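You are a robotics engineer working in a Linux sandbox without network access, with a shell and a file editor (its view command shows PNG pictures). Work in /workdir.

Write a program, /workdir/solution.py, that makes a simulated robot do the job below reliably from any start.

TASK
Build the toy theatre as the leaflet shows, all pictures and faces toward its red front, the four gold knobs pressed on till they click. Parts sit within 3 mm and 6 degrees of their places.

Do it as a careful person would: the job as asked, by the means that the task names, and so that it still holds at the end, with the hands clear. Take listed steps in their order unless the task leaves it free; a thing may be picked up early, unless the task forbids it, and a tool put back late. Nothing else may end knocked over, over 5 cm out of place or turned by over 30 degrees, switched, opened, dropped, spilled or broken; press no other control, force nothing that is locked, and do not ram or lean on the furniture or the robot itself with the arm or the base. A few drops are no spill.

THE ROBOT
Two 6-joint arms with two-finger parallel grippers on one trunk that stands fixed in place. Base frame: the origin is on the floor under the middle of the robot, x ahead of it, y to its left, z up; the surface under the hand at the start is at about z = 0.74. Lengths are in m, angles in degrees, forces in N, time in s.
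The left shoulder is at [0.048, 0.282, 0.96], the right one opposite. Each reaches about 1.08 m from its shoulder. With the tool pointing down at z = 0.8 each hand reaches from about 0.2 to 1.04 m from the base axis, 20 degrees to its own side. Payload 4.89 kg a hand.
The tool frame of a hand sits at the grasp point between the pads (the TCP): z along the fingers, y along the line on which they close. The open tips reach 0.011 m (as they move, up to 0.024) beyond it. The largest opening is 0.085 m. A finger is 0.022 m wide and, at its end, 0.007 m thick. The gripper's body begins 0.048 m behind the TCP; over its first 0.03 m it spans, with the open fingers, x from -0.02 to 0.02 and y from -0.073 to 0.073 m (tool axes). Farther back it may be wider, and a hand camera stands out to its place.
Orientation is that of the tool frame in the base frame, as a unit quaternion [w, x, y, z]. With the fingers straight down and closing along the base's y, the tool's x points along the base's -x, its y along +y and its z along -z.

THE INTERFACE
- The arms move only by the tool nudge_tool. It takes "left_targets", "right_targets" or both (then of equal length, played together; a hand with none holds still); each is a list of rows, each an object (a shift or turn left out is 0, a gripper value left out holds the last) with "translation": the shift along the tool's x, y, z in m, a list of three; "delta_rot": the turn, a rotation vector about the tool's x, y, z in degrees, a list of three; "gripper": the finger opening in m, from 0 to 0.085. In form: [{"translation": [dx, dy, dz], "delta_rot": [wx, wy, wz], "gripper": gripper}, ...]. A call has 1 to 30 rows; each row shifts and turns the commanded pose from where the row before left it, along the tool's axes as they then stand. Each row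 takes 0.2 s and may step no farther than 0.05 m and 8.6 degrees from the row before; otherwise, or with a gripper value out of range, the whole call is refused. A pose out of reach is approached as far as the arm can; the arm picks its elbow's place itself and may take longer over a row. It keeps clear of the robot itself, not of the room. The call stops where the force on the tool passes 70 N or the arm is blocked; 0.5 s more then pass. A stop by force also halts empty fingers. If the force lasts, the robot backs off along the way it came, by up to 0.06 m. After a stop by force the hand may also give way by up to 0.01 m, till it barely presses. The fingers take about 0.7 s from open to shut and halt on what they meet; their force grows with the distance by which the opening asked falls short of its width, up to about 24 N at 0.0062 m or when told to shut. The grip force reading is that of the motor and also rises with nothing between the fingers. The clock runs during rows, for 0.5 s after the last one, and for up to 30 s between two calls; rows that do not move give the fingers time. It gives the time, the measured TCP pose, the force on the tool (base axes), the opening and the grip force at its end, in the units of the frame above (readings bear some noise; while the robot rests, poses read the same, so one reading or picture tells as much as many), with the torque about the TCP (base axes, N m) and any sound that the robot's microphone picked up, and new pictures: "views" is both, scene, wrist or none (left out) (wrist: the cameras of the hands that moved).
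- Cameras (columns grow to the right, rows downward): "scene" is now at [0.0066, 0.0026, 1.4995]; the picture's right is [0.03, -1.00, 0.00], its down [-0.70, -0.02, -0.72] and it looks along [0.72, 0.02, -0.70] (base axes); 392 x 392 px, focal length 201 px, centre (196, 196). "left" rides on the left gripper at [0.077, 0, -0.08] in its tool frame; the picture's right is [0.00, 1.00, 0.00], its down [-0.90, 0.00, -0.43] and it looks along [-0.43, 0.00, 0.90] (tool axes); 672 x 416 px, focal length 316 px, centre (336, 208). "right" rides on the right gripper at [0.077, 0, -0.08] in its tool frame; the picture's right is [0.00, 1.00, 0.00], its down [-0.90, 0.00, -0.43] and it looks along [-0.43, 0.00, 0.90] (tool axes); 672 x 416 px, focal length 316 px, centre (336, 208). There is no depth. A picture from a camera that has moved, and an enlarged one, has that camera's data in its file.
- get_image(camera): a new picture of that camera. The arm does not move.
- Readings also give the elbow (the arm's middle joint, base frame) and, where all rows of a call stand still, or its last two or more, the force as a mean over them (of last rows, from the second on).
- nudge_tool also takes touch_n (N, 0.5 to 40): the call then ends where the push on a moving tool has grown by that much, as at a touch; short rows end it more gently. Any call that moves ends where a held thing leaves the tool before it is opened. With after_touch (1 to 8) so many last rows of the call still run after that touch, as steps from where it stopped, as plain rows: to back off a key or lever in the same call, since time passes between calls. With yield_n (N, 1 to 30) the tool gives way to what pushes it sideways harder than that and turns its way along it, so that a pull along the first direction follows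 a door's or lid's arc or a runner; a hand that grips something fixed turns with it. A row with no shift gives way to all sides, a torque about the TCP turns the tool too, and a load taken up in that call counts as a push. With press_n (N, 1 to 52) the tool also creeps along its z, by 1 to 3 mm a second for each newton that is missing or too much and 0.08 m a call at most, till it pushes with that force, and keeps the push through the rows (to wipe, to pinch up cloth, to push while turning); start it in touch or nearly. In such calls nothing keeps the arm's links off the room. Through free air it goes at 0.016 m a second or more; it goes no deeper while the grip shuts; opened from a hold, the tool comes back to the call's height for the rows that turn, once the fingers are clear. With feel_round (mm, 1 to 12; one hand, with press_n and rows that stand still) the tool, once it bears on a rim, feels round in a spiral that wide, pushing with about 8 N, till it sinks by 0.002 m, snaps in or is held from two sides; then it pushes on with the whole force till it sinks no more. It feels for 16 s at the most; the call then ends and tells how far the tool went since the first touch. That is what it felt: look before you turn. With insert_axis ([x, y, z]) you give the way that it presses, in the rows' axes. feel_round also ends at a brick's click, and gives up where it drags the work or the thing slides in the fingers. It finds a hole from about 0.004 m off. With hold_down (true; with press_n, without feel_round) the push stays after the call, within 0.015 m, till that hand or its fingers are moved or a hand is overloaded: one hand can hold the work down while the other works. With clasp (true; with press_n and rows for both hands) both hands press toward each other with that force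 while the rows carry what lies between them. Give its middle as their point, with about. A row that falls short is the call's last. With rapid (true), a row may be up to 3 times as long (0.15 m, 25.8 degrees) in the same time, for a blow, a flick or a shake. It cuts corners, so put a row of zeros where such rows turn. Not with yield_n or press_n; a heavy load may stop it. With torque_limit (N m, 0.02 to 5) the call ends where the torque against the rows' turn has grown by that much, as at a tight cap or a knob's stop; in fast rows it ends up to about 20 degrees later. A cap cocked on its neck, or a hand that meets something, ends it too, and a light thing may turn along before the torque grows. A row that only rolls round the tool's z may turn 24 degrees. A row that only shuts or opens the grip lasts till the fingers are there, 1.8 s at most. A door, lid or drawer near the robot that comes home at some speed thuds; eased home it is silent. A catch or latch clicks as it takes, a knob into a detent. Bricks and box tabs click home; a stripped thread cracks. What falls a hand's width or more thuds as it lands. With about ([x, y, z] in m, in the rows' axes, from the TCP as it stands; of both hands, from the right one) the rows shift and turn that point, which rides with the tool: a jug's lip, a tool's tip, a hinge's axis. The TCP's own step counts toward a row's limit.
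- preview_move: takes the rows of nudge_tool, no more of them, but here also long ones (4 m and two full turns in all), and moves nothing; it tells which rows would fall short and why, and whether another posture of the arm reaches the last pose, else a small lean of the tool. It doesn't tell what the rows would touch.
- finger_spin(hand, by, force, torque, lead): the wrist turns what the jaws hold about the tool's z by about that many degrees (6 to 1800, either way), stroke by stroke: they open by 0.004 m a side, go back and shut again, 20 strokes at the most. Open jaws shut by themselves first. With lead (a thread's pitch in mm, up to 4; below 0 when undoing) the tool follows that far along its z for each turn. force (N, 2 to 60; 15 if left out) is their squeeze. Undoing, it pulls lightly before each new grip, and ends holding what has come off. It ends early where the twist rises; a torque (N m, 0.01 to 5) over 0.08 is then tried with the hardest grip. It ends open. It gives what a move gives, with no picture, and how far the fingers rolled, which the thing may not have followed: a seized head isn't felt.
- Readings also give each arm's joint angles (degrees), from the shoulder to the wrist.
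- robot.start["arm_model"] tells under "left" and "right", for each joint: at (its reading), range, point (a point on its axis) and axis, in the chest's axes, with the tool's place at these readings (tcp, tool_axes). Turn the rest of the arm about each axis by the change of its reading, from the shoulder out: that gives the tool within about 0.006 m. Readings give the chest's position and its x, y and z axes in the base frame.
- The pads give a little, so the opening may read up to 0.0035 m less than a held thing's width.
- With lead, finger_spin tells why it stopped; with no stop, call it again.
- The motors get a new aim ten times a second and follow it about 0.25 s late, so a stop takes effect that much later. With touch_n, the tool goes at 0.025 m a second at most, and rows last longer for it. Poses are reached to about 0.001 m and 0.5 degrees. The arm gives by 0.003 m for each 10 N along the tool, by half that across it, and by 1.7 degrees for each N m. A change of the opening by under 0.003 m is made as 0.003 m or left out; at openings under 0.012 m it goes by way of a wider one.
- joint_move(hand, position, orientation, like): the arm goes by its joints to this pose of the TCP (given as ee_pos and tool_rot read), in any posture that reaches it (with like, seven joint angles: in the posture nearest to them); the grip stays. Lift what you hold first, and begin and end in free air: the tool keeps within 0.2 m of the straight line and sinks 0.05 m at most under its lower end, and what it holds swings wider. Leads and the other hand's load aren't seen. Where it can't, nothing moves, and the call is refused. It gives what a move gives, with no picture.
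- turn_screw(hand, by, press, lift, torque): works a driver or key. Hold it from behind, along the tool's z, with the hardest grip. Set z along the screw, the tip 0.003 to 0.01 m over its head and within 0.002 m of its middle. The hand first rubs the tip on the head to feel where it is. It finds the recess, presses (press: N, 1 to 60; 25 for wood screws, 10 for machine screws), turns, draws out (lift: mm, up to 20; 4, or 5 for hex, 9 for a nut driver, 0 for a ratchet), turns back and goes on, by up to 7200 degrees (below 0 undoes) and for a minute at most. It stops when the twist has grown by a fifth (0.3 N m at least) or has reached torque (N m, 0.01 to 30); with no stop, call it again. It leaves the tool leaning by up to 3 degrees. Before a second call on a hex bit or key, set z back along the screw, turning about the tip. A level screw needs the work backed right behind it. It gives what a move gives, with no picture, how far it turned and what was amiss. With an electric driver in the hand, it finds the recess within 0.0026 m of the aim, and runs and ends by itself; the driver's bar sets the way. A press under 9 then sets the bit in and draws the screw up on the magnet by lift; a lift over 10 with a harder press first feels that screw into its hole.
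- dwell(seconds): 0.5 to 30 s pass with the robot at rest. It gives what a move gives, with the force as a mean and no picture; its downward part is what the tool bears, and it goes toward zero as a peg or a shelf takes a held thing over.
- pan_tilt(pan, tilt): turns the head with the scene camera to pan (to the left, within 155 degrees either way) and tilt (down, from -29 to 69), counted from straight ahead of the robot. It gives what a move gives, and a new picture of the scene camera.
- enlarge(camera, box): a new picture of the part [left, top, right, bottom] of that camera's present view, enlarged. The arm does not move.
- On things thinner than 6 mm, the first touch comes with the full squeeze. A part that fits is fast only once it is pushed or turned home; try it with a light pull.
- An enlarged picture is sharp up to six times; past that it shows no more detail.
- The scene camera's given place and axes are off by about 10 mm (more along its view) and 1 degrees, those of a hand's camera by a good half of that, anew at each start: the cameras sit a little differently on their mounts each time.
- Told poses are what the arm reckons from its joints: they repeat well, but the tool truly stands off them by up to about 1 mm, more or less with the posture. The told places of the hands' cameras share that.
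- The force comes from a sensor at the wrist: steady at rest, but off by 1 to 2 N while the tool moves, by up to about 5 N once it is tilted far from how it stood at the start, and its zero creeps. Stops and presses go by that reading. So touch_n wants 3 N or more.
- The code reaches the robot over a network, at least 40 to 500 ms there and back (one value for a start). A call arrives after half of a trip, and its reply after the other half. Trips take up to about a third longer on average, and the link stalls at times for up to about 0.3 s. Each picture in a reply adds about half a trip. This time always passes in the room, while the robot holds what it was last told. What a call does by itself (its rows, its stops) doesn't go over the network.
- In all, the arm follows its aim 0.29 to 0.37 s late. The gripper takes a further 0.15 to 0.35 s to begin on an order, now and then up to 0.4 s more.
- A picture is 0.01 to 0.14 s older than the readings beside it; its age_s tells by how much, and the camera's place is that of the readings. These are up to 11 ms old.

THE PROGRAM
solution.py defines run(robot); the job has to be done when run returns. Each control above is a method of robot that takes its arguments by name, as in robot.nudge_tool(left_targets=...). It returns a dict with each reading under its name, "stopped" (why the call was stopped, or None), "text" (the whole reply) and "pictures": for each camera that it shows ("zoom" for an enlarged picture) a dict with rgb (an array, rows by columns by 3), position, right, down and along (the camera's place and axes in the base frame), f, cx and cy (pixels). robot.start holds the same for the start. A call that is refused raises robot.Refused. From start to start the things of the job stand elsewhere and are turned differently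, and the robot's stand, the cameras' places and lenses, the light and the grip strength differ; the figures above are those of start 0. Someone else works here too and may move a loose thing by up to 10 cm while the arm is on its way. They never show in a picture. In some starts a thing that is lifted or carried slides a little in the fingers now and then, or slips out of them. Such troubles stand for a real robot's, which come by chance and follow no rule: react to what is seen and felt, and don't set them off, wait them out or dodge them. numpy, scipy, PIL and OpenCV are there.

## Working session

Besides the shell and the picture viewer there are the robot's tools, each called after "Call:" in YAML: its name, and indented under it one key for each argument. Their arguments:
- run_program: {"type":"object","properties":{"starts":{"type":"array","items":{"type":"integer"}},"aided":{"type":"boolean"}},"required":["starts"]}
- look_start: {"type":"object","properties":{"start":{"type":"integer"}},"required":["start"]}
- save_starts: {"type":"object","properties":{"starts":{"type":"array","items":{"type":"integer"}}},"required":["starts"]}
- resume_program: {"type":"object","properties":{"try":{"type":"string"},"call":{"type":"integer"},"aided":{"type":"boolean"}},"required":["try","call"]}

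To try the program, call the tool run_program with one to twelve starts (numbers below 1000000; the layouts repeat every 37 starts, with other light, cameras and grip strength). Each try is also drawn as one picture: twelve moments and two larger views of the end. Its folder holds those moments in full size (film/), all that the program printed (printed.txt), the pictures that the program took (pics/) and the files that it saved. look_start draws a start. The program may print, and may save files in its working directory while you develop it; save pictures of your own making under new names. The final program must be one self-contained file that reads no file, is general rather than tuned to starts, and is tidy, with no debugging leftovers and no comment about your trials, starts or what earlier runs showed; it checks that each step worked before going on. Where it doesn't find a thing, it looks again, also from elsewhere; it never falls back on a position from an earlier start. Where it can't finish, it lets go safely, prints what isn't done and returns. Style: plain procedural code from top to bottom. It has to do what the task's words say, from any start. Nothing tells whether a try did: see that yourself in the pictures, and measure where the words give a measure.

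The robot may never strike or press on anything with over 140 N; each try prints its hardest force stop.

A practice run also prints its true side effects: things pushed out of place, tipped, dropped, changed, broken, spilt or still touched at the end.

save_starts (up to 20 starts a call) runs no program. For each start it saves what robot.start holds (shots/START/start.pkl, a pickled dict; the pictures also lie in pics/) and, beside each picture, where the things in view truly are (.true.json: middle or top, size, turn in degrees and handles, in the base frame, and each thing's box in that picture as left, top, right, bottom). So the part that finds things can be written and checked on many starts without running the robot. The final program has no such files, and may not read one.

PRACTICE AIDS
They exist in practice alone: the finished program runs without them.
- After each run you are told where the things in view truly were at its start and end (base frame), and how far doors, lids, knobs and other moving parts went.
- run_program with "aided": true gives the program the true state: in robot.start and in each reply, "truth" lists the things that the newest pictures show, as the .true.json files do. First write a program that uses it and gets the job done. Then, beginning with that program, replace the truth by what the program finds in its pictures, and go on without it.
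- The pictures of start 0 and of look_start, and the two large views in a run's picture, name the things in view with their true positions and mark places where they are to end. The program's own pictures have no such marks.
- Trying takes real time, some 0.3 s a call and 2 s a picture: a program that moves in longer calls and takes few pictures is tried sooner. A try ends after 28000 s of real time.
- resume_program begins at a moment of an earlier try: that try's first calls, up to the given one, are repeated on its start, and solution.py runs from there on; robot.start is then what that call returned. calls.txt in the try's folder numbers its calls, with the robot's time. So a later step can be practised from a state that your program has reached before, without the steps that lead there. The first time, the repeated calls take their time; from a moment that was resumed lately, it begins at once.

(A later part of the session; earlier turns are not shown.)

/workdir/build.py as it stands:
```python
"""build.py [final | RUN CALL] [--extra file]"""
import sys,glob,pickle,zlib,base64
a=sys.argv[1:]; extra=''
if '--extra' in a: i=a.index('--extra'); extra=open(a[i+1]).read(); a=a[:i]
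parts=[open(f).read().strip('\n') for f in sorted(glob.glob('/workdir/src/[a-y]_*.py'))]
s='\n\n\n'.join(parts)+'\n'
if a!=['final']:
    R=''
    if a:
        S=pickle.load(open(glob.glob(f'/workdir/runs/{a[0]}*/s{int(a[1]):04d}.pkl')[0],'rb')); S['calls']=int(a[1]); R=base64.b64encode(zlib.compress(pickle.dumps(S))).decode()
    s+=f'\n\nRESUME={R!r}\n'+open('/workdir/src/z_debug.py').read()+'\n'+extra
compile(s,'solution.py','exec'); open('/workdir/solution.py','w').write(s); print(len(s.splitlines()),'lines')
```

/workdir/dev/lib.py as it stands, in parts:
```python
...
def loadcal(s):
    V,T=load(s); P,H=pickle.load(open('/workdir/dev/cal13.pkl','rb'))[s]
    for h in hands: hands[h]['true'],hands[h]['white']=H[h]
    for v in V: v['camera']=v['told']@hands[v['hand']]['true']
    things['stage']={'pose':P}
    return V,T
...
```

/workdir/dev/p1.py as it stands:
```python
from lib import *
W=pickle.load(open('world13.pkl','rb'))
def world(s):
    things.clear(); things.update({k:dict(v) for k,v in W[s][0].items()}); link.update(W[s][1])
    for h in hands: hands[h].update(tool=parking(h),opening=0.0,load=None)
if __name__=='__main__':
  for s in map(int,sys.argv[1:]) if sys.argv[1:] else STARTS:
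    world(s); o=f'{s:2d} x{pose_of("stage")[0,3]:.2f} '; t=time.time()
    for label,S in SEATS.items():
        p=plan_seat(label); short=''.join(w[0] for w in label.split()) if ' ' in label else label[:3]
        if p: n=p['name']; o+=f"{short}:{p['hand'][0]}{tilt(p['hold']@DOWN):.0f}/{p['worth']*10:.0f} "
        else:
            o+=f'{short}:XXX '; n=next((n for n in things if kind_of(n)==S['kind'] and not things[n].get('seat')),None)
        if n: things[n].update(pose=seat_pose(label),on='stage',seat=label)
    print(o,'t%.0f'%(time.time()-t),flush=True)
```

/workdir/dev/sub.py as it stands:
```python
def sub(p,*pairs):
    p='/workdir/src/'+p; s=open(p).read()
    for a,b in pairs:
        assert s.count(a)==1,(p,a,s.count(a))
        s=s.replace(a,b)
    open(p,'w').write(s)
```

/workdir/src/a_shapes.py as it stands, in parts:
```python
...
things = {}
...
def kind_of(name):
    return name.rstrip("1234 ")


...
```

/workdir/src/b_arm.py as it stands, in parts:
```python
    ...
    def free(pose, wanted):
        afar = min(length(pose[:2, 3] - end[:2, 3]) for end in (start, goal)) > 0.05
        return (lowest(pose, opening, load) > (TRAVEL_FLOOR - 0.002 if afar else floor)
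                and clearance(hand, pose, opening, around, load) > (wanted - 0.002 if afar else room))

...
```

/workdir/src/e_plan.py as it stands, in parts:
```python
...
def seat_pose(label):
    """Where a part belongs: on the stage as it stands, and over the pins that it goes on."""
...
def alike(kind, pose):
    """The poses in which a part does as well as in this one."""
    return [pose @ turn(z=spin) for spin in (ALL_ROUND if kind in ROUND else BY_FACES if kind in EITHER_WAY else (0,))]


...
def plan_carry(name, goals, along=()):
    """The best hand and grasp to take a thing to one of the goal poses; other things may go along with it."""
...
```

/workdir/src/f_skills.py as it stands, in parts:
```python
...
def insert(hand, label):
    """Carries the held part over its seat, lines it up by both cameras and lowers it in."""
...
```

```bash
cd /workdir/src; cat e_plan.py f_skills.py
```

```text
# ---------------------------------------------------------------- where parts go and how they are held

def seat(kind, x, y, z, depth, on=()):
    return {"kind": kind, "pose": mm(x, y, z), "depth": depth / 1000, "on": on}


FOOT, POST_FOOT = STAGE_TOP - SOCKET, 6
SEATS = {
    **{name: seat(name, x, y, STAGE_TOP, PEG) for name, (x, y) in PEGS.items()},
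    **{name: seat("curtain" if "curtain" in name else name, *SLOTS[name][:2], FOOT, SOCKET)
       for name in ("hill", "toadstool", "apple tree", "fir", "left curtain", "right curtain", "backdrop")},
    **{place + " post": seat("post", x, y, POST_FOOT, STAGE_TOP - POST_FOOT) for place, (x, y) in HOLES.items()},
    "back bar": seat("back bar", 0, 65, POST_FOOT + 145, 18, ("back left post", "back right post")),
    "gable": seat("gable", 0, -65, POST_FOOT + 145, 18, ("front left post", "front right post")),
    **{place + " knob": seat("knob", x, y, POST_FOOT + 155, 8, (place + " post",)) for place, (x, y) in HOLES.items()},
}
ROUND = (*PEGS, "post", "knob")
EITHER_WAY = ("back bar",)
LEANS = (0, 12, -12, 18, -18, 24, -24, 30, -30, 36, -36, 45, -45, 55, -55)
ALL_ROUND, BY_FACES, BY_EDGES = range(0, 360, 15), (0, 180), (90, 270)


def grips(spins, width, deep, *points, cost=0.0, most=55):
    """Ways to hold a thing: the width between the pads, how far the tips reach past the grip points, the points."""
    return [{"spins": spins, "width": width, "deep": deep, "point": point, "cost": cost + 0.08 * (rank > 0), "most": most}
            for rank, point in enumerate(points)]


GRIPS = {
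    **{name: grips(ALL_ROUND, 24, 9, (0, 0, 11)) + grips(ALL_ROUND, 20.5, 6, (0, 0, 41), cost=0.5) for name in PEGS},
    "knob": grips(ALL_ROUND, 18, 7, (0, 0, 8)),
    "post": grips(ALL_ROUND, 14, 15, (0, 0, 128), (0, 0, 138)),
    "toadstool": grips(BY_FACES, 4, 13, (0, 0, 42)),
    "hill": grips(BY_FACES, 4, 13, (0, 0, 41), (-35, 0, 39), (35, 0, 39)),
    "fir": grips(BY_FACES, 4, 15, (0, 0, 84)),
    "apple tree": grips(BY_FACES, 4, 15, (0, 0, 92)),
    "curtain": grips(BY_FACES, 4, 15, (0, 0, 117)) + grips(BY_EDGES, 40, 15, (0, 0, 117), cost=0.5),
    "backdrop": grips(BY_FACES, 4, 15, (0, 0, 108), (-30, 0, 108), (30, 0, 108)),
    "back bar": grips(BY_FACES, 22, 5, (0, 0, 6), (-25, 0, 6), (25, 0, 6)),
    "gable": grips(BY_FACES, 4, 15, (0, 0, 35), (-20, 0, 35), (20, 0, 35)),
    "stage": grips(ALL_ROUND, 5, 3, (*PEGS["wizard"], STAGE_TOP + 7), most=12),
}


def sitter(label):
    return next((name for name in things if things[name].get("seat") == label), None)


def seat_pose(label):
    """Where a part belongs: on the stage as it stands, and over the pins that it goes on."""
    pose = pose_of("stage") @ SEATS[label]["pose"]
    pins = np.array([carry(pose_of(sitter(post)), np.array([0, 0, 0.16])) for post in SEATS[label]["on"] if sitter(post)])
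    if len(pins) and len(pins) == len(SEATS[label]["on"]):
        pose[:2, 3] = pins.mean(0)[:2]
    if len(pins) == 2:
        pose[:3, :3] = turn(z=math.degrees(math.atan2(*(pins[1] - pins[0])[1::-1])))[:3, :3]
    return pose


def alike(kind, pose):
    """The poses in which a part does as well as in this one."""
    return [pose @ turn(z=spin) for spin in (ALL_ROUND if kind in ROUND else BY_FACES if kind in EITHER_WAY else (0,))]


def upright(pose):
    return shift(*pose[:3, 3]) @ turn(z=heading(pose))


def in_rack(name):
    return things[name].get("on") in IN_RACK


def pick_pose(name, width):
    """A flat has play in its rack; it is taken leaning toward the robot, which saves reach."""
    return upright(pose_of(name)) @ turn(x=2.2 * (width == 4)) if in_rack(name) and width < 20 else pose_of(name)


def openings(width):
    """To take a thing and to let it go."""
    return (38 if width == 4 else width + 18) / 1000, max(width + 9, 14) / 1000


def spare_reach(hand, tool, rise_by=0.05):
    return min(posture(hand, tool)[0], posture(hand, shift(z=rise_by) @ tool)[0])


def ease(hand, tool, opening, rise_by, around):
    """How freely the hand can come down to this pose from so far above: 1 at best, below 0 not at all."""
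    spare = spare_reach(hand, tool, rise_by)
    if spare < 0.005 or abs(posture(hand, tool)[1]) > 265:
        return -1.0
    near = {**around, "points": around["points"][around["points"][:, 2] > lowest(tool, opening) - 0.001]}
    room = clearance(hand, tool, opening, near, floor=TABLE - 0.02)
    if room > 0.002:
        room = min(room, clearance(hand, shift(z=rise_by) @ tool, opening, around))
    return min(room / 0.014, 1) - 0.3 * max(0, 1 - spare / 0.03) if room > 0.002 else -1.0


def grasps(kind, pose_for, most=55):
    """Tool poses at a thing, with their cost: the closing line level, the tips clear of what it rests on."""
    for grip, lean in itertools.product(GRIPS[kind], LEANS):
        width, pose, tools = grip["width"] / 1000, pose_for(grip["width"]), []
        floor = carry(pose, SHAPES[kind]["corners"])[:, 2].min() + 0.002
        for spin in grip["spins"] if abs(lean) <= min(most, grip["most"]) else ():
            tool = pose @ mm(*grip["point"]) @ turn(z=spin) @ turn(y=lean) @ DOWN
            tool = tool @ shift(z=grip["deep"] / 1000 - fingertip(width))
            if abs(tool[2, 1]) < 0.1 and tool[2, 2] < -0.5:
                tools.append(shift(z=max(0, floor - lowest(tool, width))) @ tool)
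        if tools:
            yield {"tools": tools, "width": grip["width"], "pose": pose,
                   "cost": grip["cost"] + 0.25 * (lean / 45) ** 2 + 0.25 * (tilt(tools[0] @ DOWN) / 45) ** 2}


def rise_over(name, tool):
    top = carry(pose_of(name), shape_of(name)["corners"])[:, 2].max()
    return max(top + 0.025, TRAVEL_FLOOR) - lowest(tool, 0.02)


def plan_carry(name, goals, along=()):
    """The best hand and grasp to take a thing to one of the goal poses; other things may go along with it."""
    best = {"worth": -0.9}
    here, there = ({hand: obstacles(hand, [name, *left_out], parking(other(hand))) for hand in hands}
                   for left_out in ((), along))
    for grasp in sorted(grasps(kind_of(name), lambda width: pick_pose(name, width)), key=lambda g: g["cost"]):
        wide, narrow = openings(grasp["width"])
        for hand in hands:
            if 1 - grasp["cost"] <= best["worth"]:
                return best
            picks = [(ease(hand, tool, wide, rise_over(name, tool), here[hand])
                      - 0.0003 * abs(posture(hand, tool)[1]), k) for k, tool in enumerate(grasp["tools"])]
            for worth, k in sorted(picks, reverse=True)[:1 if kind_of(name) in ROUND else 4]:
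                hold = inverse(grasp["tools"][k]) @ grasp["pose"]
                for goal in goals if worth > -0.5 else ():
                    tool = goal @ inverse(hold)
                    end = ease(hand, tool, narrow, 0.05, there[hand])
                    total = min(worth, end - 0.0003 * abs(posture(hand, tool)[1])) + 0.1 * (worth + end - 2) - grasp["cost"]
                    if end > -0.5 and total > best["worth"]:
                        best = {"worth": total, "hand": hand, "name": name, "hold": hold, "goal": goal, "width": grasp["width"]}
    return best


def plan_seat(label):
    """The best plan for any free part of the kind that goes there; without one, it names no hand."""
    kind = SEATS[label]["kind"]
    plans = [{"name": name, **plan_carry(name, alike(kind, seat_pose(label)))} for name in things
             if kind_of(name) == kind and not things[name].get("seat")]
    if not plans:
        raise RuntimeError(f"the part for the {label} was not found")
    return max(plans, key=lambda plan: plan["worth"])
# ---------------------------------------------------------------- measuring at the stage

PADS = shift(z=0.012)
IN_HAND = [(slid, 0.3, slid, 0.3, turned, 0.3) for slid, turned in ((0.6, 0.5), (3, 2.5), (9, 9))]
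IN_SEAT = (0.8, 0.8, 3, 1.5, 1.5, 1)
ASIDE = ((0, 0), (0, 0), (1.3, 0), (-1.3, 0), (0, 1.3), (0, -1.3), (2, 1), (-2, -1), (-1, 2), (1, -2))


def camera_doubts(views):
    """The first view is that of the working hand; the others are tied to it through the stage."""
    return [unknown((0.3, 0.3, 0.4, 0.05, 0.05, 0.05) if view is views[0] else (0.8, 0.8, 0.8, 0.15, 0.15, 0.15),
                    views=[view]) for view in views]


def supports(label):
    return [sitter(post) for post in SEATS[label]["on"]]


def measure(name, label, views, spreads, pivot=np.eye(4)):
    """Fits the stage, the part and what it goes on to the pictures; returns the part's likeness.

    The part is looked for within each of the spreads; a wider one has to fit clearly better to be believed.
    """
    pose, score = seek("stage", views, pose_of("stage"), (2.5, 2.5, 0, 0, 0, 0.8))
    if score < 0.5:
        raise RuntimeError("the stage is not where it was")
    relocate("stage", pose)
    unknowns = [unknown((2, 2, 0, 0, 0, 0.7), riders("stage")), *camera_doubts(views)]
    found = [matches(view, "stage", seek("stage", [view], pose, (0.7, 0.7, 0, 0, 0, 0.1))[0], 4) for view in views]
    for slack in (6, 2):
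        solve(found, unknowns, slack)
    for post in supports(label):
        things[post]["pose"] = seek(post, views, pose_of(post), (0.2, 0.2, 0.1, 0.5, 0.5, 0))[0]
        unknowns.append(unknown((0.3, 0.3, 0.3, 0.5, 0.5, 0), [post]))
    fits = [seek(name, views, pose_of(name), spread, pivot) for spread in spreads]
    sizes = np.array([sum(template(view, name, pose, 60)["size"] for view in views) + 1 for pose, _ in fits])
    best = np.argmax([score for _, score in fits] * np.minimum(sizes / sizes[0] + 0.1, 1) - 0.05 * np.arange(len(fits)))
    things[name]["pose"] = fits[best][0]
    adjust(views, [name, "stage", *supports(label)], [unknown(spreads[min(best, 1)], [name], pivot=pivot), *unknowns], (4, 3))
    return seen(name, views)


def watched(name):
    """The point that the second camera aims at and the size of its picture."""
    form = shape_of(name)
    return carry(pose_of(name), form["middle"] * 0.5), max(0.13, 1.7 * form["radius"])


def doubt(name, label, views):
    """How far off (mm) the part's foot may be once it is measured in these views."""
    sheets = [template(view, n, pose_of(n), 90) for view in views for n in (name, "stage", *supports(label))]
    found = [{**s, "pixels": project(s["view"], carry(pose_of(s["name"]), s["points"]))} for s in sheets if len(s["points"])]
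    errors = solve(found, [unknown((3, 3, 3, 2, 2, 2), [name]), *camera_doubts([dict(v) for v in views]),
                           *camera_doubts(views)], 2, rounds=1)[0]
    half = shape_of(name)["corners"][:, 0].max() * 17.5 * (kind_of(name) not in ROUND)
    return length(errors * [1, 1, 0.5, 0.3, 0.3 + 0.5 * half, half])


def lookout(hand, name, label, avoid=()):
    """Brings the idle hand to where its camera shows best how the part stands to its seat."""
    idle, (target, size) = other(hand), watched(name)
    fingers(idle, 0)
    here, around, own = hands[idle]["tool"], obstacles(idle), framing(hand, hands[hand]["tool"], target, 1.0)
    options = []
    for tool in [here, *[view_from(target, *way) for way in itertools.product((0.3, 0.4), range(0, 360, 30), (30, 52))]]:
        if (reaches(idle, tool, 0.01) and abs(posture(idle, tool)[1]) < 200 and lowest(tool, 0) > TRAVEL_FLOOR
                and all(length(tool[:3, 3] - used[:3, 3]) > 0.1 for used in avoid) and clearance(idle, tool, 0, around) > 0.025):
            view = framing(idle, tool, target, size)
            own["grippers"] = view["grippers"]
            options.append((doubt(name, label, [own, view]) * (0.8 if tool is here else 1), tool))
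    for _, tool in sorted(options, key=lambda option: option[0])[:5]:
        if tool is here or route(idle, tool, 30):
            return tool is here or travel(idle, tool, make_way=False)


def both_views(hand, name):
    return [photo(hand), photo(other(hand), *watched(name))]


def misfit(name, label):
    """How a part stands to its seat: sideways and upward (mm, at its worst end), tilt and turn (degrees)."""
    off = inverse(seat_pose(label)) @ pose_of(name)
    round_one, half = kind_of(name) in ROUND, shape_of(name)["corners"][:, 0].max()
    ends = carry(off, np.outer((-1, 1), (0 if round_one else half, 0, 0)))
    spin = abs(wrap(heading(off)))
    return (1000 * length(off[:2, 3]), 1000 * ends[:, 2].max(), tilt(off),
            0 if round_one else min(spin, 180 - spin) if name in EITHER_WAY else spin)


# ---------------------------------------------------------------- taking and placing

def look_at(hand, name, loose=3):
    """Checks from close by that a thing is still there, and takes over its exact place."""
    view, pose = photo(hand), pose_of(name)
    if in_rack(name):
        pose, spread = upright(pose), (1.5, 1.5, 0.3, 0.3 if kind_of(name) == "post" else 2.5, 0.3, 0.5)
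    elif things[name].get("on"):
        spread = IN_SEAT
    else:
        spread = (loose, loose, 0, 0, 0, 0 if kind_of(name) in ROUND and tilt(pose) < 10 else loose / 2)
    level = inverse(pose) @ shift(*pose[:3, 3]) @ turn(z=heading(pose) * (tilt(pose) < 10))
    pose, score = seek(name, [view], pose, spread, level)
    if score < 0.5:
        raise RuntimeError(f"the {name} is not where it was")
    relocate(name, pose)
    adjust([view], [name], [unknown(np.array(spread) / 2, riders(name), pivot=level)], (4, 3))


def gripping(hand, width):
    return max(width - 3.8, 1.2) < 1000 * hands[hand]["opening"] < width + 3


def take_hold(plan):
    """Comes down on a thing and shuts the fingers on it."""
    if "hand" not in plan:
        raise RuntimeError("no hand has room and reach for the move")
    hand, name, hold, width = (plan[key] for key in ("hand", "name", "hold", "width"))
    tool = pick_pose(name, width) @ inverse(hold)
    fingers(hand, openings(width)[0])
    if ease(hand, tool, openings(width)[0], 0.05, obstacles(hand, [name])) < 0.9:
        park(other(hand))
    travel(hand, shift(z=rise_over(name, tool)) @ tool)
    look_at(hand, name)
    come_down(hand, pick_pose(name, width) @ inverse(hold))
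    fingers(hand, 0)
    if not gripping(hand, width):
        raise RuntimeError(f"the fingers missed the {name}")
    relocate(name, pick_pose(name, width))
    hands[hand]["plan"] = plan


def centre_load(hand):
    """The pads centre what they hold: it can only slide and turn in their plane."""
    state = hands[hand]
    slip = inverse(PADS) @ state["hold"] @ inverse(state["plan"]["hold"]) @ PADS
    slip = shift(slip[0, 3], 0, slip[2, 3]) @ turn(y=rotation_of(slip)[1])
    state["hold"] = state["rest"] = PADS @ slip @ inverse(PADS) @ state["plan"]["hold"]
    things[state["load"]]["pose"] = state["tool"] @ state["hold"]


def pick_up(plan):
    take_hold(plan)
    hand, name = plan["hand"], plan["name"]
    hands[hand].update(load=name, hold=inverse(hands[hand]["tool"]) @ pose_of(name))
    things[name].update(on=None, seat=None, done=False)
    centre_load(hand)
    stopped = slide(hand, (0, 0, 0.02), 0.003) or slide(hand, (0, 0, 0.015), 0.008)
    if stopped or not gripping(hand, plan["width"]):
        raise RuntimeError(stopped or f"the {name} slipped out")


def let_go(hand):
    hands[hand]["load"] = None
    fingers(hand, openings(hands[hand]["plan"]["width"])[1])
    rise(hand, 0.045)


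def measure_held(hand, label):
    state, name = hands[hand], hands[hand]["load"]
    if not gripping(hand, state["plan"]["width"]):
        raise RuntimeError(f"the {name} slipped out")
    spreads = np.multiply(IN_HAND, (1, 1, 1, 1, 0.2 if kind_of(name) == "knob" else 0.5 if name in PEGS else 1, 1))
    things[name]["pose"] = state["tool"] @ state["rest"]
    if measure(name, label, both_views(hand, name), spreads, inverse(state["rest"]) @ PADS) < 0.4:
        raise RuntimeError(f"the {name} is not seen in the hand")
    hold = state["hold"] = inverse(state["tool"]) @ pose_of(name)
    if length(carry(hold, shape_of(name)["corners"]) - carry(state["rest"], shape_of(name)["corners"])).max() > 0.002:
        centre_load(hand)
        state["hold"] = hold


def line_up(hand, label, height, aside):
    """Holds the part that high over its seat; returns how far it had to be moved sideways."""
    goal, name, hold = seat_pose(label), hands[hand]["load"], hands[hand]["hold"]
    off = inverse(goal) @ pose_of(name)
    spin = heading(off) if kind_of(name) in ROUND else 180 * (abs(heading(off)) > 90)
    goal = goal @ mm(*aside) @ shift(z=height) @ turn(z=spin)
    if not reaches(hand, goal @ inverse(hold), 0.001):
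        raise RuntimeError(f"the {name} is out of reach as it is held")
    moved = length((goal - pose_of(name))[:2, 3])
    settle(hand, goal @ inverse(hold), hold[:3, 3])
    return moved


def height_over(name, label):
    return pose_of(name)[2, 3] - seat_pose(label)[2, 3]


def push_down(hand, force, **options):
    send(hand, [{}] * 8, press_n=force, insert_axis=(-hands[hand]["tool"][2, :3]).tolist(), **options)


def insert(hand, label):
    """Carries the held part over its seat, lines it up by both cameras and lowers it in."""
    name, depth, away = hands[hand]["load"], SEATS[label]["depth"], inverse(hands[hand]["hold"])
    around, opening = obstacles(hand, idle=parking(other(hand))), openings(hands[hand]["plan"]["width"])[1]
    goal = max(alike(kind_of(name), seat_pose(label)),
               key=lambda pose: ease(hand, pose @ away, opening, 0.05, around) - 0.0003 * abs(posture(hand, pose @ away)[1]))
    travel(hand, shift(z=depth + 0.028) @ goal @ away)
    lookout(hand, name, label)
    measure_held(hand, label)
    link["heard"] = ""
    for aside in ASIDE:
        for _ in range(3):
            line_up(hand, label, depth + 0.003, aside)
            measure_held(hand, label)
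            if line_up(hand, label, depth + 0.003, aside) < 0.0016:
                break
        slide(hand, (0, 0, -height_over(name, label)), 0.001, touch_n=7)
        if height_over(name, label) > depth - 0.003 and kind_of(name) != "post":
            push_down(hand, 8, feel_round=3)
        felt = height_over(name, label)
        measure_held(hand, label)
        if max(felt, misfit(name, label)[1] / 1000) < depth - 0.0035:
            return
        rise(hand, depth + 0.005 - height_over(name, label))
    raise RuntimeError(f"the {name} did not go in")


def check_seated(hand, name, label):
    """Looks whether the part, now let go, sits in its place."""
    things[name].update(on="stage", pose=shift(z=-height_over(name, label)) @ pose_of(name))
    spread = np.multiply(IN_SEAT, (1, 1, 1, 0.3, 0.3, 0) if kind_of(name) == "knob" else 1)
    score = measure(name, label, both_views(hand, name), [spread * (1, 1, 0.3, 1, 1, 1), spread * 2])
    aside, up, lean, spin = misfit(name, label)
    if score < 0.4 or aside > 2.8 or up > 3.5 or lean > 5.5 or spin > 5:
        raise RuntimeError(f"the {name} does not sit right")
    things[name].update(seat=label, done=name not in PEGS and (kind_of(name) != "knob" or clicked()))


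def clicked():
    return "snap" in link["heard"] or "click" in link["heard"]


def press_knob(name):
    """Pushes on the knob's top with the shut fingers, harder and harder, until it clicks."""
    top, around = shift(*carry(pose_of(name), np.array([0, 0, 0.02]))), {h: obstacles(h, [name], parking(other(h))) for h in hands}
    options = [(hand, top @ turn(z=spin) @ turn(y=lean) @ DOWN @ shift(z=-fingertip(0)))
               for hand in hands for spin in ALL_ROUND for lean in LEANS[:7]]
    hand, tool = max(options, key=lambda o: ease(*o, 0, 0.03, around[o[0]]) - (tilt(o[1] @ DOWN) / 35) ** 2
                     - 0.001 * length(rotation_of(inverse(hands[o[0]]["tool"]) @ o[1])) - length((hands[o[0]]["tool"] - o[1])[:3, 3]))
    fingers(hand, 0)
    travel(hand, shift(z=0.02) @ tool)
    come_down(hand, shift(z=0.008) @ tool)
    link["heard"] = ""
    slide(hand, (0, 0, -0.015), 0.001, touch_n=5)
    if abs(hands[hand]["tool"][2, 3] - tool[2, 3]) > 0.0055:
        raise RuntimeError(f"the {name} was not felt on its post")
    for force in (15, 25, 35, 45, 52, 52):
        if not clicked():
            push_down(hand, force)
    rise(hand, 0.03)
    if not clicked():
        raise RuntimeError(f"the {name} did not click")


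# ---------------------------------------------------------------- turning the dolls

def facing(name, view):
    """The doll's heading by its three white buttons, or None if the picture does not show them."""
    foot = pose_of(name)[:3, 3]
    angles = math.atan2(*(view["camera"][:3, 3] - foot)[1::-1]) + np.radians(np.arange(-75, 75.1, 0.5))
    heights = np.arange(1, 31, 0.25)
    radii = np.interp(heights, (14, 29), (12.3, 9.6))[:, None]
    skin = np.stack([radii * np.cos(angles), radii * np.sin(angles), heights[:, None] + 0 * angles], -1) / 1000
    colours = cv2.remap(view["image"] * hands[view["hand"]]["white"], project(view, foot + skin).astype(np.float32),
                        None, cv2.INTER_LINEAR)
    white = colours.min(2) / (colours.max(2) + 20)
    out = np.hypot(*np.meshgrid(np.radians(np.arange(-17, 17.1, 0.5)) * 11.6, np.arange(-3.5, 3.6, 0.25)))
    disc, ring = out < 2.1, (out > 2.3) & (out < 3.5)
    fit = cv2.filter2D(white, -1, disc / disc.sum() - ring / ring.sum())
    fits = np.stack([fit[np.abs(heights - z) <= 2, 30:-30] for z in (9, 16, 23)])
    row, column = np.unravel_index(fits.sum(0).argmax(), fits.shape[1:])
    if fits[:, row, column].min() < 0.08 or fits[:, row, column].mean() < 0.16:
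        return None
    return math.degrees(angles[30 + column]) + 90


def turn_to_front(name):
    """Finds a doll's buttons from above and turns it on its peg, by the head, until it faces the front."""
    def at_head(angle, up=0.0):
        place = carry(pose_of(name), np.array([0, 0, 0.033 + fingertip(0.02) + up]))
        return shift(*place) @ turn(z=heading(pose_of("stage")) + angle + 90) @ DOWN

    def look(angle):
        angle = min((a for a in range(-180, 180, 5) if reaches(hand, at_head(a, 0.045), 0.003)),
                    key=lambda a: abs(wrap(a - angle)))
        travel(hand, at_head(angle, 0.045))
        view = photo(hand, middle_of(name), 0.075)
        things[name]["pose"], score = seek(name, [view], pose_of(name), (1, 1, 0.2, 0.3, 0.3, 0))
        adjust([view], [name], [unknown((1, 1, 0.2, 0.5, 0.5, 0), [name])], (8, 5))
        if score < 0.35:
            raise RuntimeError(f"the {name} is not on its peg")
        return facing(name, view)

    def stroke_is_free(first, last):
        ends = [coordinates(hand, at_head(angle)) for angle in (first, last)]
        return abs(ends[0][5] - ends[1][5]) < abs(first - last) + 5 and all(
            reaches(hand, tool, 0.003) and clearance(hand, tool, 0.032, around) > 0.003
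            for tool in [at_head(first), *between(*ends, 1, 12)])

    hand = max(hands, key=lambda h: min(max(posture(h, at_head(a, 0.045))[0] for a in (0, 90)), 0.02) - 0.01 * parked(h))
    if max(posture(hand, at_head(a, 0.045))[0] for a in (0, 90)) < 0.004:
        raise RuntimeError(f"the {name} is out of reach")
    park(other(hand))
    fingers(hand, 0.032)
    around = obstacles(hand, [name])
    for _ in range(6):
        found = next((f for f in map(look, (0, 90, 180, -90, 45, 135, -135, -45)) if f is not None), None)
        if found is None:
            raise RuntimeError(f"the {name}'s buttons were not found")
        off = wrap(found - heading(pose_of("stage")))
        if abs(off) < 2:
            return
        strokes = [(last + off * share, last) for share in (1, 0.5, 0.25) for last in sorted(range(-180, 180, 15), key=abs)]
        first, last = next((stroke for stroke in strokes if stroke_is_free(*stroke)), (None, None))
        if first is None:
            raise RuntimeError(f"no room to turn the {name}")
        travel(hand, at_head(first, 0.045))
        come_down(hand, at_head(first))
        fingers(hand, 0)
        glide(hand, hands[hand]["tool"] @ turn(z=first - last))
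        fingers(hand, 0.032)
        rise(hand, 0.045)
    raise RuntimeError(f"the {name} does not face the front")
```

```bash
cd /workdir/src; cat g_room.py y_main.py z_debug.py
```

```text
# ---------------------------------------------------------------- bringing things within reach

RACK_PULL = 0.041
HANDLES = {"left rack": ("hill",), "right rack": ("post 2", "post 3")}


def cloud_of(name, pose=None):
    return carry(pose_of(name) if pose is None else pose, shape_of(name)["cloud"])


def nearest(points, places):
    """How far each place is from the nearest of the points, seen from above and counted up to 0.1 m."""
    return np.minimum(cKDTree(points[:, :2]).query(places[..., :2], distance_upper_bound=0.1)[0], 0.1)


def swept(name, way):
    return np.concatenate([cloud_of(name) + k * way for k in np.linspace(0, 1, 5)])


def on_the_table(name):
    return kind_of(name) in GRIPS and name != "stage" and not things[name].get("on")


def free_spots(name, reserved):
    """Standing poses on the table with room for the thing and for a hand to take it again, the best first."""
    points = np.concatenate([reserved, *[cloud_of(n) for n in things if n != name]])
    places = PLAN[::5, ::5][on_table(PLAN[::5, ::5], 0.025)]
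    reach = np.sort([length(places - shoulder(hand)[:2]) for hand in hands], 0)
    worth = np.minimum(nearest(points, places) / 0.04, nearest(points[points[:, 2] > TABLE + 0.07], places) / 0.085)
    worth = np.minimum(worth, 1) - 0.3 * length(places - pose_of(name)[:2, 3]) + 0.2 * (reach[1] < 0.88)
    worth -= 10 * np.maximum(reach[0] - 0.86, 0)
    angles = np.radians(np.arange(0, 360, 360 if kind_of(name) in ROUND else 10))
    half = shape_of(name)["corners"][:, 0].max()
    line = np.linspace(-half, half, 13)[:, None, None] * np.stack([np.cos(angles), np.sin(angles)], 1)
    foot = places[:, None, None] + line
    room = (nearest(points, foot) * on_table(foot, 0.018)).min(1)
    worth = np.where(room > 0.022, worth[:, None] + 8 * np.minimum(room, 0.04), -9)
    spots = []
    while len(spots) < 3 and worth.max() > 0.4:
        place, angle = np.unravel_index(worth.argmax(), worth.shape)
        spots.append(shift(*places[place], TABLE) @ turn(z=math.degrees(angles[angle])))
        worth[length(places - places[place]) < 0.05] = -9
    return spots


def put_down(hand, goal):
    """Sets what the hand holds on the table."""
    name, tool = hands[hand]["load"], goal @ inverse(hands[hand]["hold"])
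    travel(hand, shift(z=0.035) @ tool)
    if not slide(hand, (0, 0, -0.039), 0.002, touch_n=4):
        raise RuntimeError(f"the {name} was not felt on the table")
    things[name]["pose"] = shift(z=TABLE - pose_of(name)[2, 3]) @ upright(pose_of(name))
    let_go(hand)
    look_at(hand, name)


def set_aside(name, spots):
    for place in spots:
        plan = plan_carry(name, [place @ turn(z=spin) for spin in (ALL_ROUND if kind_of(name) in ROUND else BY_FACES)])
        if "hand" in plan:
            pick_up(plan)
            return put_down(plan["hand"], plan["goal"])
    raise RuntimeError(f"no place to set the {name} aside")


def drag(base, handle, way):
    """Slides the stage by its middle peg, or a rack by a part that stands in it."""
    plan = plan_carry(handle, [shift(*way) @ pick_pose(handle, GRIPS[kind_of(handle)][0]["width"])], riders(base))
    take_hold(plan)
    hand, before = plan["hand"], hands[plan["hand"]]["tool"]
    stopped = slide(hand, way, 0.003, touch_n=14)
    relocate(base, shift(*(hands[hand]["tool"] - before)[:2, 3]) @ pose_of(base))
    let_go(hand)
    look_at(hand, base, 5)
    if stopped:
        raise RuntimeError(f"the {base} does not slide")


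def best_reach(kind, poses, sides, most, rise_by=0.05):
    """The most reach to spare that one grasp with so much lean leaves at a part's seat and, with less margin, its source."""
    return max(min(spare_reach(hand, pose @ inverse(poses[0]) @ tool, rise_by) + 0.007 * k for k, pose in enumerate(poses))
               for grasp in grasps(kind, lambda width: poses[0], most) if grasp["cost"] < 0.5
               for tool in grasp["tools"][::3 if kind in ROUND else 1] for hand in sides)


def reach_at_stage(way, most):
    """The least reach to spare at the seats, with the stage shifted that way and the tool leaning so far at most."""
    spares = []
    for kind, pose in ((s["kind"], shift(*way) @ pose_of("stage") @ s["pose"]) for s in SEATS.values()):
        if kind in PEGS:
            spares.append(best_reach(kind, [pose], hands, 0, 0.09))
        elif kind in ("post", "knob", "gable", "back bar"):
            spares.append(best_reach(kind, [pose], ["right"] if kind == "post" else hands, most))
        else:
            sources = [pick_pose(name, 4) for name in things if kind_of(name) == kind]
            spares += [best_reach(kind, [pose, source], hands, most) for source in sources]
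    return min(spares)


def way_is_free(base, way):
    fixed = np.concatenate([cloud_of(n) for n in things if n != base and not things[n].get("on") and not on_the_table(n)])
    foot = carry(pose_of(base), shape_of(base)["corners"]) + way
    low = fixed[fixed[:, 2] < TABLE + 0.03]
    return (on_table(foot[:, :2], 0.006).all()
            and nearest(low, swept(base, way)).min() > min(0.008, nearest(low, cloud_of(base)).min()) - 0.001)


def rack_comfort(rack, way):
    """How well the rack's parts, and dolls far behind it, can be taken with the rack shifted that way."""
    pose = pose_of(rack)
    relocate(rack, shift(*way) @ pose)
    reach = min(best_reach(kind_of(name), [pick_pose(name, GRIPS[kind_of(name)][0]["width"])], hands, 12)
                for name in riders(rack)[1:])
    dolls = [plan_carry(name, [pose_of(name)])["worth"] for name in PEGS if name in things
             and 0.95 < length(pose_of(name)[:2, 3] - shoulder(rack.split()[0])[:2]) and length((pose_of(name) - pose)[:2, 3]) < 0.3
             and pose_of(name)[0, 3] > pose[0, 3]]
    relocate(rack, pose)
    return min(reach / 0.012, 1) + 0.1 * min(reach / 0.04, 1) + sum(min(worth, 0.2) for worth in dolls)


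def plan_drags():
    """Which of the racks and the stage have to come nearer, by which handle and how far; they are shifted in thought."""
    drags = []
    for rack in [rack for rack in IN_RACK if not things[rack].get("dragged")]:
        lines = {handle: (pose_of(handle) - pose_of(rack))[:3, 3] * [1, 1, 0] for handle in HANDLES[rack]}
        options = [(rack, handle, carry(turn(z=angle), line / length(line) * RACK_PULL))
                   for handle, line in lines.items() for angle in (0, 12, -12, 24, -24)]
        options = [(rack, None, np.zeros(3)), *[option for option in options if way_is_free(rack, option[2])]]
        best = max(options, key=lambda option: rack_comfort(rack, option[2]) + 0.2 * (option[1] is None))
        if best[1]:
            drags.append((*best, swept(rack, best[2])))
            relocate(rack, shift(*best[2]) @ pose_of(rack))
    for _ in range(2):
        if reach_at_stage(np.zeros(3), 24) < 0.012:
            ways = [np.array([-x, y, 0]) for x in np.arange(0, 0.2, 0.015) for y in np.arange(-0.08, 0.081, 0.02)]
            way = min((way for way in ways if way_is_free("stage", way)), default=np.zeros(3),
                      key=lambda way: 0.1 * length(way) - min(reach_at_stage(way, 12), 0.015))
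            if length(way) > 0.005:
                drags.append(("stage", "stage", way, swept("stage", way)))
                relocate("stage", shift(*way) @ pose_of("stage"))
    return drags


def theatre_site():
    return np.concatenate([cloud_of("stage") + [0, 0, up] for up in (0, 0.15)])


def make_room():
    """Pulls what is too far away nearer, after clearing away the loose parts that would be in the way."""
    kept = {name: dict(state) for name, state in things.items()}
    drags = plan_drags()
    lanes = np.concatenate([theatre_site(), *[lane for *_, lane in drags]])
    loose = [name for name in things if on_the_table(name)]
    in_the_way = [name for name in loose if drags and nearest(lanes, cloud_of(name)).min() < 0.008]
    for label, place in SEATS.items():
        name = next((n for n in things if kind_of(n) == place["kind"] and not things[n].get("seat")), None)
        if name in loose and name not in [*PEGS, *in_the_way] and plan_carry(name, [pose_of(name)])["worth"] < 0.2:
            in_the_way.append(name)
        if name:
            things[name].update(pose=pose_of("stage") @ place["pose"], on="stage", seat=label)
    things.update(kept)
    for name in sorted(in_the_way, key=lambda n: -shape_of(n)["radius"]):
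        set_aside(name, free_spots(name, lanes))
    for base, handle, way, _ in drags:
        things[base]["dragged"] = True
        drag(base, handle, way)


def put_in(label):
    """Fetches the part for a seat, by way of a better place on the table if it has to, and seats it."""
    if not any(state["load"] for state in hands.values()):
        plan = plan_seat(label)
        name, pose = plan["name"], pose_of(plan["name"])
        if on_the_table(name) and (plan["worth"] < 0.25 or plan["width"] != GRIPS[kind_of(name)][0]["width"]):
            spots = []
            for things[name]["pose"] in free_spots(name, theatre_site()):
                if plan_carry(name, alike(kind_of(name), seat_pose(label)))["worth"] > plan["worth"] + 0.25:
                    spots.append(pose_of(name))
            things[name]["pose"] = pose
            if spots:
                set_aside(name, spots)
                plan = plan_seat(label)
        pick_up(plan)
    hand = next(hand for hand in hands if hands[hand]["load"])
    name = hands[hand]["load"]
    insert(hand, label)
    let_go(hand)
    check_seated(hand, name, label)
# ---------------------------------------------------------------- the job

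def clear_hands():
    """After a mishap: forgets what a hand no longer holds, and draws both hands up and away."""
    for hand, state in hands.items():
        if state["load"] and not gripping(hand, state["plan"]["width"]):
            del things[state["load"]]
            state["load"] = None
        if lowest(state["tool"], state["opening"], load_of(hand)) < TABLE + 0.22:
            if not state["load"]:
                fingers(hand, min(state["opening"] + 0.008, 0.085))
            rise(hand, 0.06)


def look_again():
    views = overview()
    for name in ("stage", *IN_RACK):
        pose, score = seek(name, best_views(name, views, pose_of(name), 5), pose_of(name), (4, 4, 0, 0, 0, 1.5))
        if score > 0.55:
            relocate(name, pose)
        else:
            find_standing(name, views)
    for name in [name for name in things if on_the_table(name) and name not in (s["load"] for s in hands.values())]:
        del things[name]
    for name in SEARCHES:
        if name not in things:
            find_standing(name, views)
    sort_bars(views)


def work_on(label):
    if not sitter(label):
        put_in(label)
    name = sitter(label)
    if not things[name]["done"]:
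        (turn_to_front if name in PEGS else press_knob)(name)
        things[name]["done"] = True


def persist(step, *arguments):
    """Runs a step; after a mishap it looks over the table again and has another go."""
    for attempt in range(4):
        try:
            if attempt:
                clear_hands()
                look_again()
            return step(*arguments)
        except (RuntimeError, link["robot"].Refused) as mishap:
            print("Mishap:", mishap)
    raise RuntimeError("given up")


def run(robot):
    wake(robot)
    survey()
    persist(make_room)
    for label in SEATS:
        try:
            persist(work_on, label)
        except RuntimeError:
            if any(state["load"] for state in hands.values()):
                return
    for hand in hands:
        park(hand)
import pickle, time, traceback, base64, zlib
_log=open("log.txt","w"); _n={"calls":0,"t":0,"pic":0,"depth":0}
def L(*a): _log.write(f"[{_n['calls']} {_n['t']:.0f} {time.process_time():.0f}] "+" ".join(str(x) for x in a)+"\n"); _log.flush()
def _f(x,d=1): return np.round(np.array(x,float),d).tolist()
class _Robot:
    def __init__(s,r): s.r=r; s.start=r.start; s.Refused=r.Refused
    def __getattr__(s,k):
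        def call(**kw):
            rep=getattr(s.r,k)(**kw); _n["calls"]+=1; _n["t"]=rep.get("time_s",_n["t"])
            if "truth" in rep and rep.get("pictures"): _n["truth"]=_n.get("truth",[])[-5:]+[rep["truth"]]
            if "feel_round" in kw: L("   feel",[l.split(":")[-1] for l in rep["text"].splitlines() if "first touch" in l],(rep.get("stopped") or "").split(":")[1:2]); return rep
            heard=[l for l in rep["text"].splitlines() if "heard" in l]
            if rep.get("stopped") or heard:
                h="left" if "left_targets" in kw else "right"
                L("   stop:",(rep.get("stopped") or "").replace("stopped in ","").replace(" hand)",")")[:44],heard,_f(rep.get(h+"_ee_pos",0),4),_f(rep.get(h+"_contact_force",0)))
            return rep
        return call
def _draw(view,names):
    im=view["image"].copy()
    for n in names:
        sh=template(view,n,pose_of(n),150)
        for q in project(view,carry(pose_of(n),sh["points"])):
            cv2.circle(im,(int(round(q[0]*16)),int(round(q[1]*16))),8,(0,255,255) if n==names[0] else (255,0,255),-1,cv2.LINE_8,4)
    return im
def _save(tag,views,names):
    global chance
    keep=chance; chance=np.random.default_rng(0)
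    cv2.imwrite(f"o{_n['calls']:04d}_{tag.replace(' ','')}.jpg",np.hstack([_draw(v,names) for v in views])[:,:,::-1]); chance=keep
def _slim(v): return {**{k:v[k] for k in ("hand","told","camera","f","centre","image")},"grippers":[([k for k,g in gripper_shapes.items() if g is f][0]/1000,t) for f,t in v["grippers"]]}
def _state(): return {"things":{k:dict(v) for k,v in things.items()},"hands":{h:{k:v for k,v in s.items() if k!="view"} for h,s in hands.items()},"link":{k:v for k,v in link.items() if k not in("robot","views")}}
def _wrap(name,before=None,after=None):
    f=globals()[name]
    def g(*a,**k):
        c=before(*a,**k) if before else None
        try: r=f(*a,**k)
        except RuntimeError as e:
            if not getattr(e,"told",0): L("!!",name,e); e.told=1
            raise
        if after: after(r,c,*a,**k)
        return r
    globals()[name]=g
def _m_before(name,label,views,spread,pivot=np.eye(4)):
    pickle.dump({**_state(),"views":[_slim(v) for v in views],"args":(name,label,spread,pivot)},open(f"m{_n['calls']:04d}.pkl","wb"))
    return pose_of(name),pose_of("stage")
def _m_after(r,c,name,label,views,spread,pivot=None):
    off=inverse(seat_pose(label))@pose_of(name); d=inverse(c[0])@pose_of(name); s=inverse(c[1])@pose_of("stage")
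    L(f"  meas {r:.2f} off",_f(off[:3,3]*1000),_f(rotation_of(off@turn(z=-heading(off)*(kind_of(name) in ROUND)))),"chg",_f(d[:3,3]*1000),_f(rotation_of(d)),"stage",_f([*s[:2,3]*1000,heading(s)]))
    _save(name,views,[name,"stage",*supports(label)])
_wrap("measure",_m_before,_m_after)
_last={}
_wrap("photo",None,lambda r,c,*a,**k:_last.update(view=r))
def _l_after(r,c,hand,name,*a):
    d=inverse(c)@pose_of(name); L(f"  look {seen(name,[_last['view']]):.2f}",_f(d[:3,3]*1000),_f(rotation_of(d))); _save("look"+name,[_last["view"]],[name])
_wrap("look_at",lambda h,n,*a:pose_of(n),_l_after)
_wrap("take_hold",lambda p:"hand" in p and L(" plan",p["name"],p["hand"],f"lean {tilt(p['hold']@DOWN):.0f} worth {p['worth']:.2f}"),lambda r,c,p:L("  grip",_f(hands[p["hand"]]["opening"]*1000),_f(hands[p["hand"]]["force"])))
def _p_before(label):
    L("==",label); pickle.dump(_state(),open(f"s{_n['calls']:04d}.pkl","wb"))
_wrap("work_on",_p_before)
_wrap("make_room",lambda:_p_before("room"))
_wrap("look_again",lambda:L("-- look again"),lambda r,c:L("   missing",[n for n in [*SEARCHES,*IN_RACK["left rack"],*IN_RACK["right rack"]] if n not in things]))
_wrap("drag",lambda b,h,w:L(" drag",b,h,_f(w*1000)))
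_wrap("put_down",lambda h,g:L(" put down",_f(g[:2,3],3),_f(heading(g))))
def _f_after(r,c,name,view):
    L("  facing",None if r is None else _f(wrap(r-heading(pose_of("stage"))))); _save("face"+name,[view],[name])
    pickle.dump({**_state(),"views":[_slim(view)],"args":(name,)},open(f"f{_n['calls']:04d}.pkl","wb"))
_wrap("facing",None,_f_after)
_wrap("overview",None,lambda r,c,*a:pickle.dump({**_state(),"views":[_slim(v) for v in r],"truth":_n.get("truth")},open(f"v{_n['calls']:04d}.pkl","wb")))
for _k in ("travel","insert","check_seated","pick_up","press_knob","turn_to_front","set_aside","put_in","clear_hands","survey","send"): _wrap(_k)
_run=run
def run(robot):
    if RESUME:
        S=pickle.loads(zlib.decompress(base64.b64decode(RESUME))); _n["calls"]=S["calls"]
        def _wake(r):
            things.update(S["things"]); link.update(S["link"],robot=r)
            for h in hands: hands[h].update(S["hands"][h],view={"f":316.3,"centre":np.array([335.5,207.5]),"image":np.zeros((416,672,3),np.uint8),"hand":h})
        globals().update(wake=_wake,survey=lambda:None)
        globals()["SEATS_ALL"]=dict(SEATS)
    try: _run(_Robot(robot))
    except Exception: L(traceback.format_exc()); print(traceback.format_exc()[-600:])
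    L("end"); pickle.dump(_state(),open("end.pkl","wb"))
```

```bash
cd /workdir/dev; cat sub.py; cat > /tmp/ed.py <<'E'
import sys; sys.path.insert(0,'/workdir/dev')
from sub import sub
sub('e_plan.py',('''    plans = [{"name": name, **plan_carry(name, alike(kind, seat_pose(label)))} for name in things
             if kind_of(name) == kind and not things[name].get("seat")]
    if not plans:
        raise RuntimeError(f"the part for the {label} was not found")
    return max(plans, key=lambda plan: plan["worth"])''','''    free = [name for name in things if kind_of(name) == kind and not things[name].get("seat")]
    if not free:
        raise RuntimeError(f"the part for the {label} was not found")
    plans = [{"name": name, **plan_carry(name, alike(kind, seat_pose(label)))} for name in free]
    worths = [plan["worth"] for plan in plans]
    if label == "left curtain" and len(free) == 2:
        worths = [worth + min(worth, plan_carry(name, [seat_pose("right curtain")])["worth"]) * ("hand" in plan)
                  for worth, plan, name in zip(worths, plans, free[::-1])]
    return plans[np.argmax(worths)]'''))
E
python3 /tmp/ed.py; cd ..; python3 build.py; cat dev/p2.py
```

```text
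def sub(p,*pairs):
    p='/workdir/src/'+p; s=open(p).read()
    for a,b in pairs:
        assert s.count(a)==1,(p,a,s.count(a))
        s=s.replace(a,b)
    open(p,'w').write(s)
1864 lines
from p1 import *
def fake_aside(name,spots):
    for place in spots:
        plan = plan_carry(name, [place @ turn(z=spin) for spin in (ALL_ROUND if kind_of(name) in ROUND else BY_FACES)])
        if "hand" in plan:
            things[name]['pose']=plan['goal']; O.append(f"[aside {name} {plan['hand'][0]}/{plan['worth']*10:.0f} {F(plan['goal'][:2,3],2)}]"); return
    O.append(f'[aside {name} FAILED {len(spots)}]')
def fake_drag(base,handle,way):
    plan = plan_carry(handle, [shift(*way) @ pick_pose(handle, GRIPS[kind_of(handle)][0]["width"])], riders(base))
    O.append(f"[drag {base} {F(way[:2]*1000,0)} {plan.get('hand','X')[0]}/{plan['worth']*10:.0f}]"); relocate(base,shift(*way)@pose_of(base))
def fake_pick(plan):
    O.append(f"{short}:"+(f"{plan['hand'][0]}{tilt(plan['hold']@DOWN):.0f}/{plan['worth']*10:.0f}"+('E' if plan['width']==40 else '') if 'hand' in plan else 'XXX'))
    things[plan['name']].update(pose=seat_pose(label),on='stage',seat=label); raise StopIteration
import lib
G=make_room.__globals__; G.update(set_aside=fake_aside,drag=fake_drag,pick_up=fake_pick)
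for s in map(int,sys.argv[1:]):
    world(s); O=[f'{s:2d} x{pose_of("stage")[0,3]:.2f}']; t=time.time(); make_room(); O.append('t%.0f'%(time.time()-t))
    for label in SEATS:
        short=''.join(w[0] for w in label.split()) if ' ' in label else label[:3]
        try: put_in(label)
        except StopIteration: pass
    print(' '.join(O),'t%.0f'%(time.time()-t),flush=True)
```

```bash
cd /workdir/dev; cat > /tmp/ed.py <<'E'
import sys; sys.path.insert(0,'/workdir/dev')
from sub import sub
sub('e_plan.py',('''[worth + min(worth, plan_carry(name, [seat_pose("right curtain")])["worth"]) * ("hand" in plan)
                  for worth, plan, name in zip(worths, plans, free[::-1])]''','''[min(worth, plan_carry(name, [seat_pose("right curtain")])["worth"]) + 0.1 * worth
                  for worth, name in zip(worths, free[::-1])]'''))
E
python3 /tmp/ed.py; cd ..; python3 build.py; cd dev; timeout 400 python3 p2.py 7
```

```text
1864 lines
 7 x0.89 [aside gable r/10  0.67 -0.28] [aside back bar r/9  0.77 -0.41] [aside knob 1 l/6  0.67  0.20] [aside knob 4 l/10  0.67  0.31] [aside knob 2 l/6  0.67  0.37] [drag left rack   -41     2 l/10] [drag right rack   -17    37 r/10] [drag stage  -135   -40 l/10] t30 gd:r12/10 [aside wizard r/-1  0.92 -0.41] wiz:r12/10 que:r12/9 hil:l12/7 toa:l12/9 at:l0/10 fir:l0/10 lc:r12/9 rc:r12/8 bac:l0/8 blp:r0/6 brp:r0/6 flp:r0/7 frp:r24/5 bb:r12/9 gab:r18/9 blk:r0/7 brk:l0/7 flk:r0/7 frk:l0/7 t82
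```

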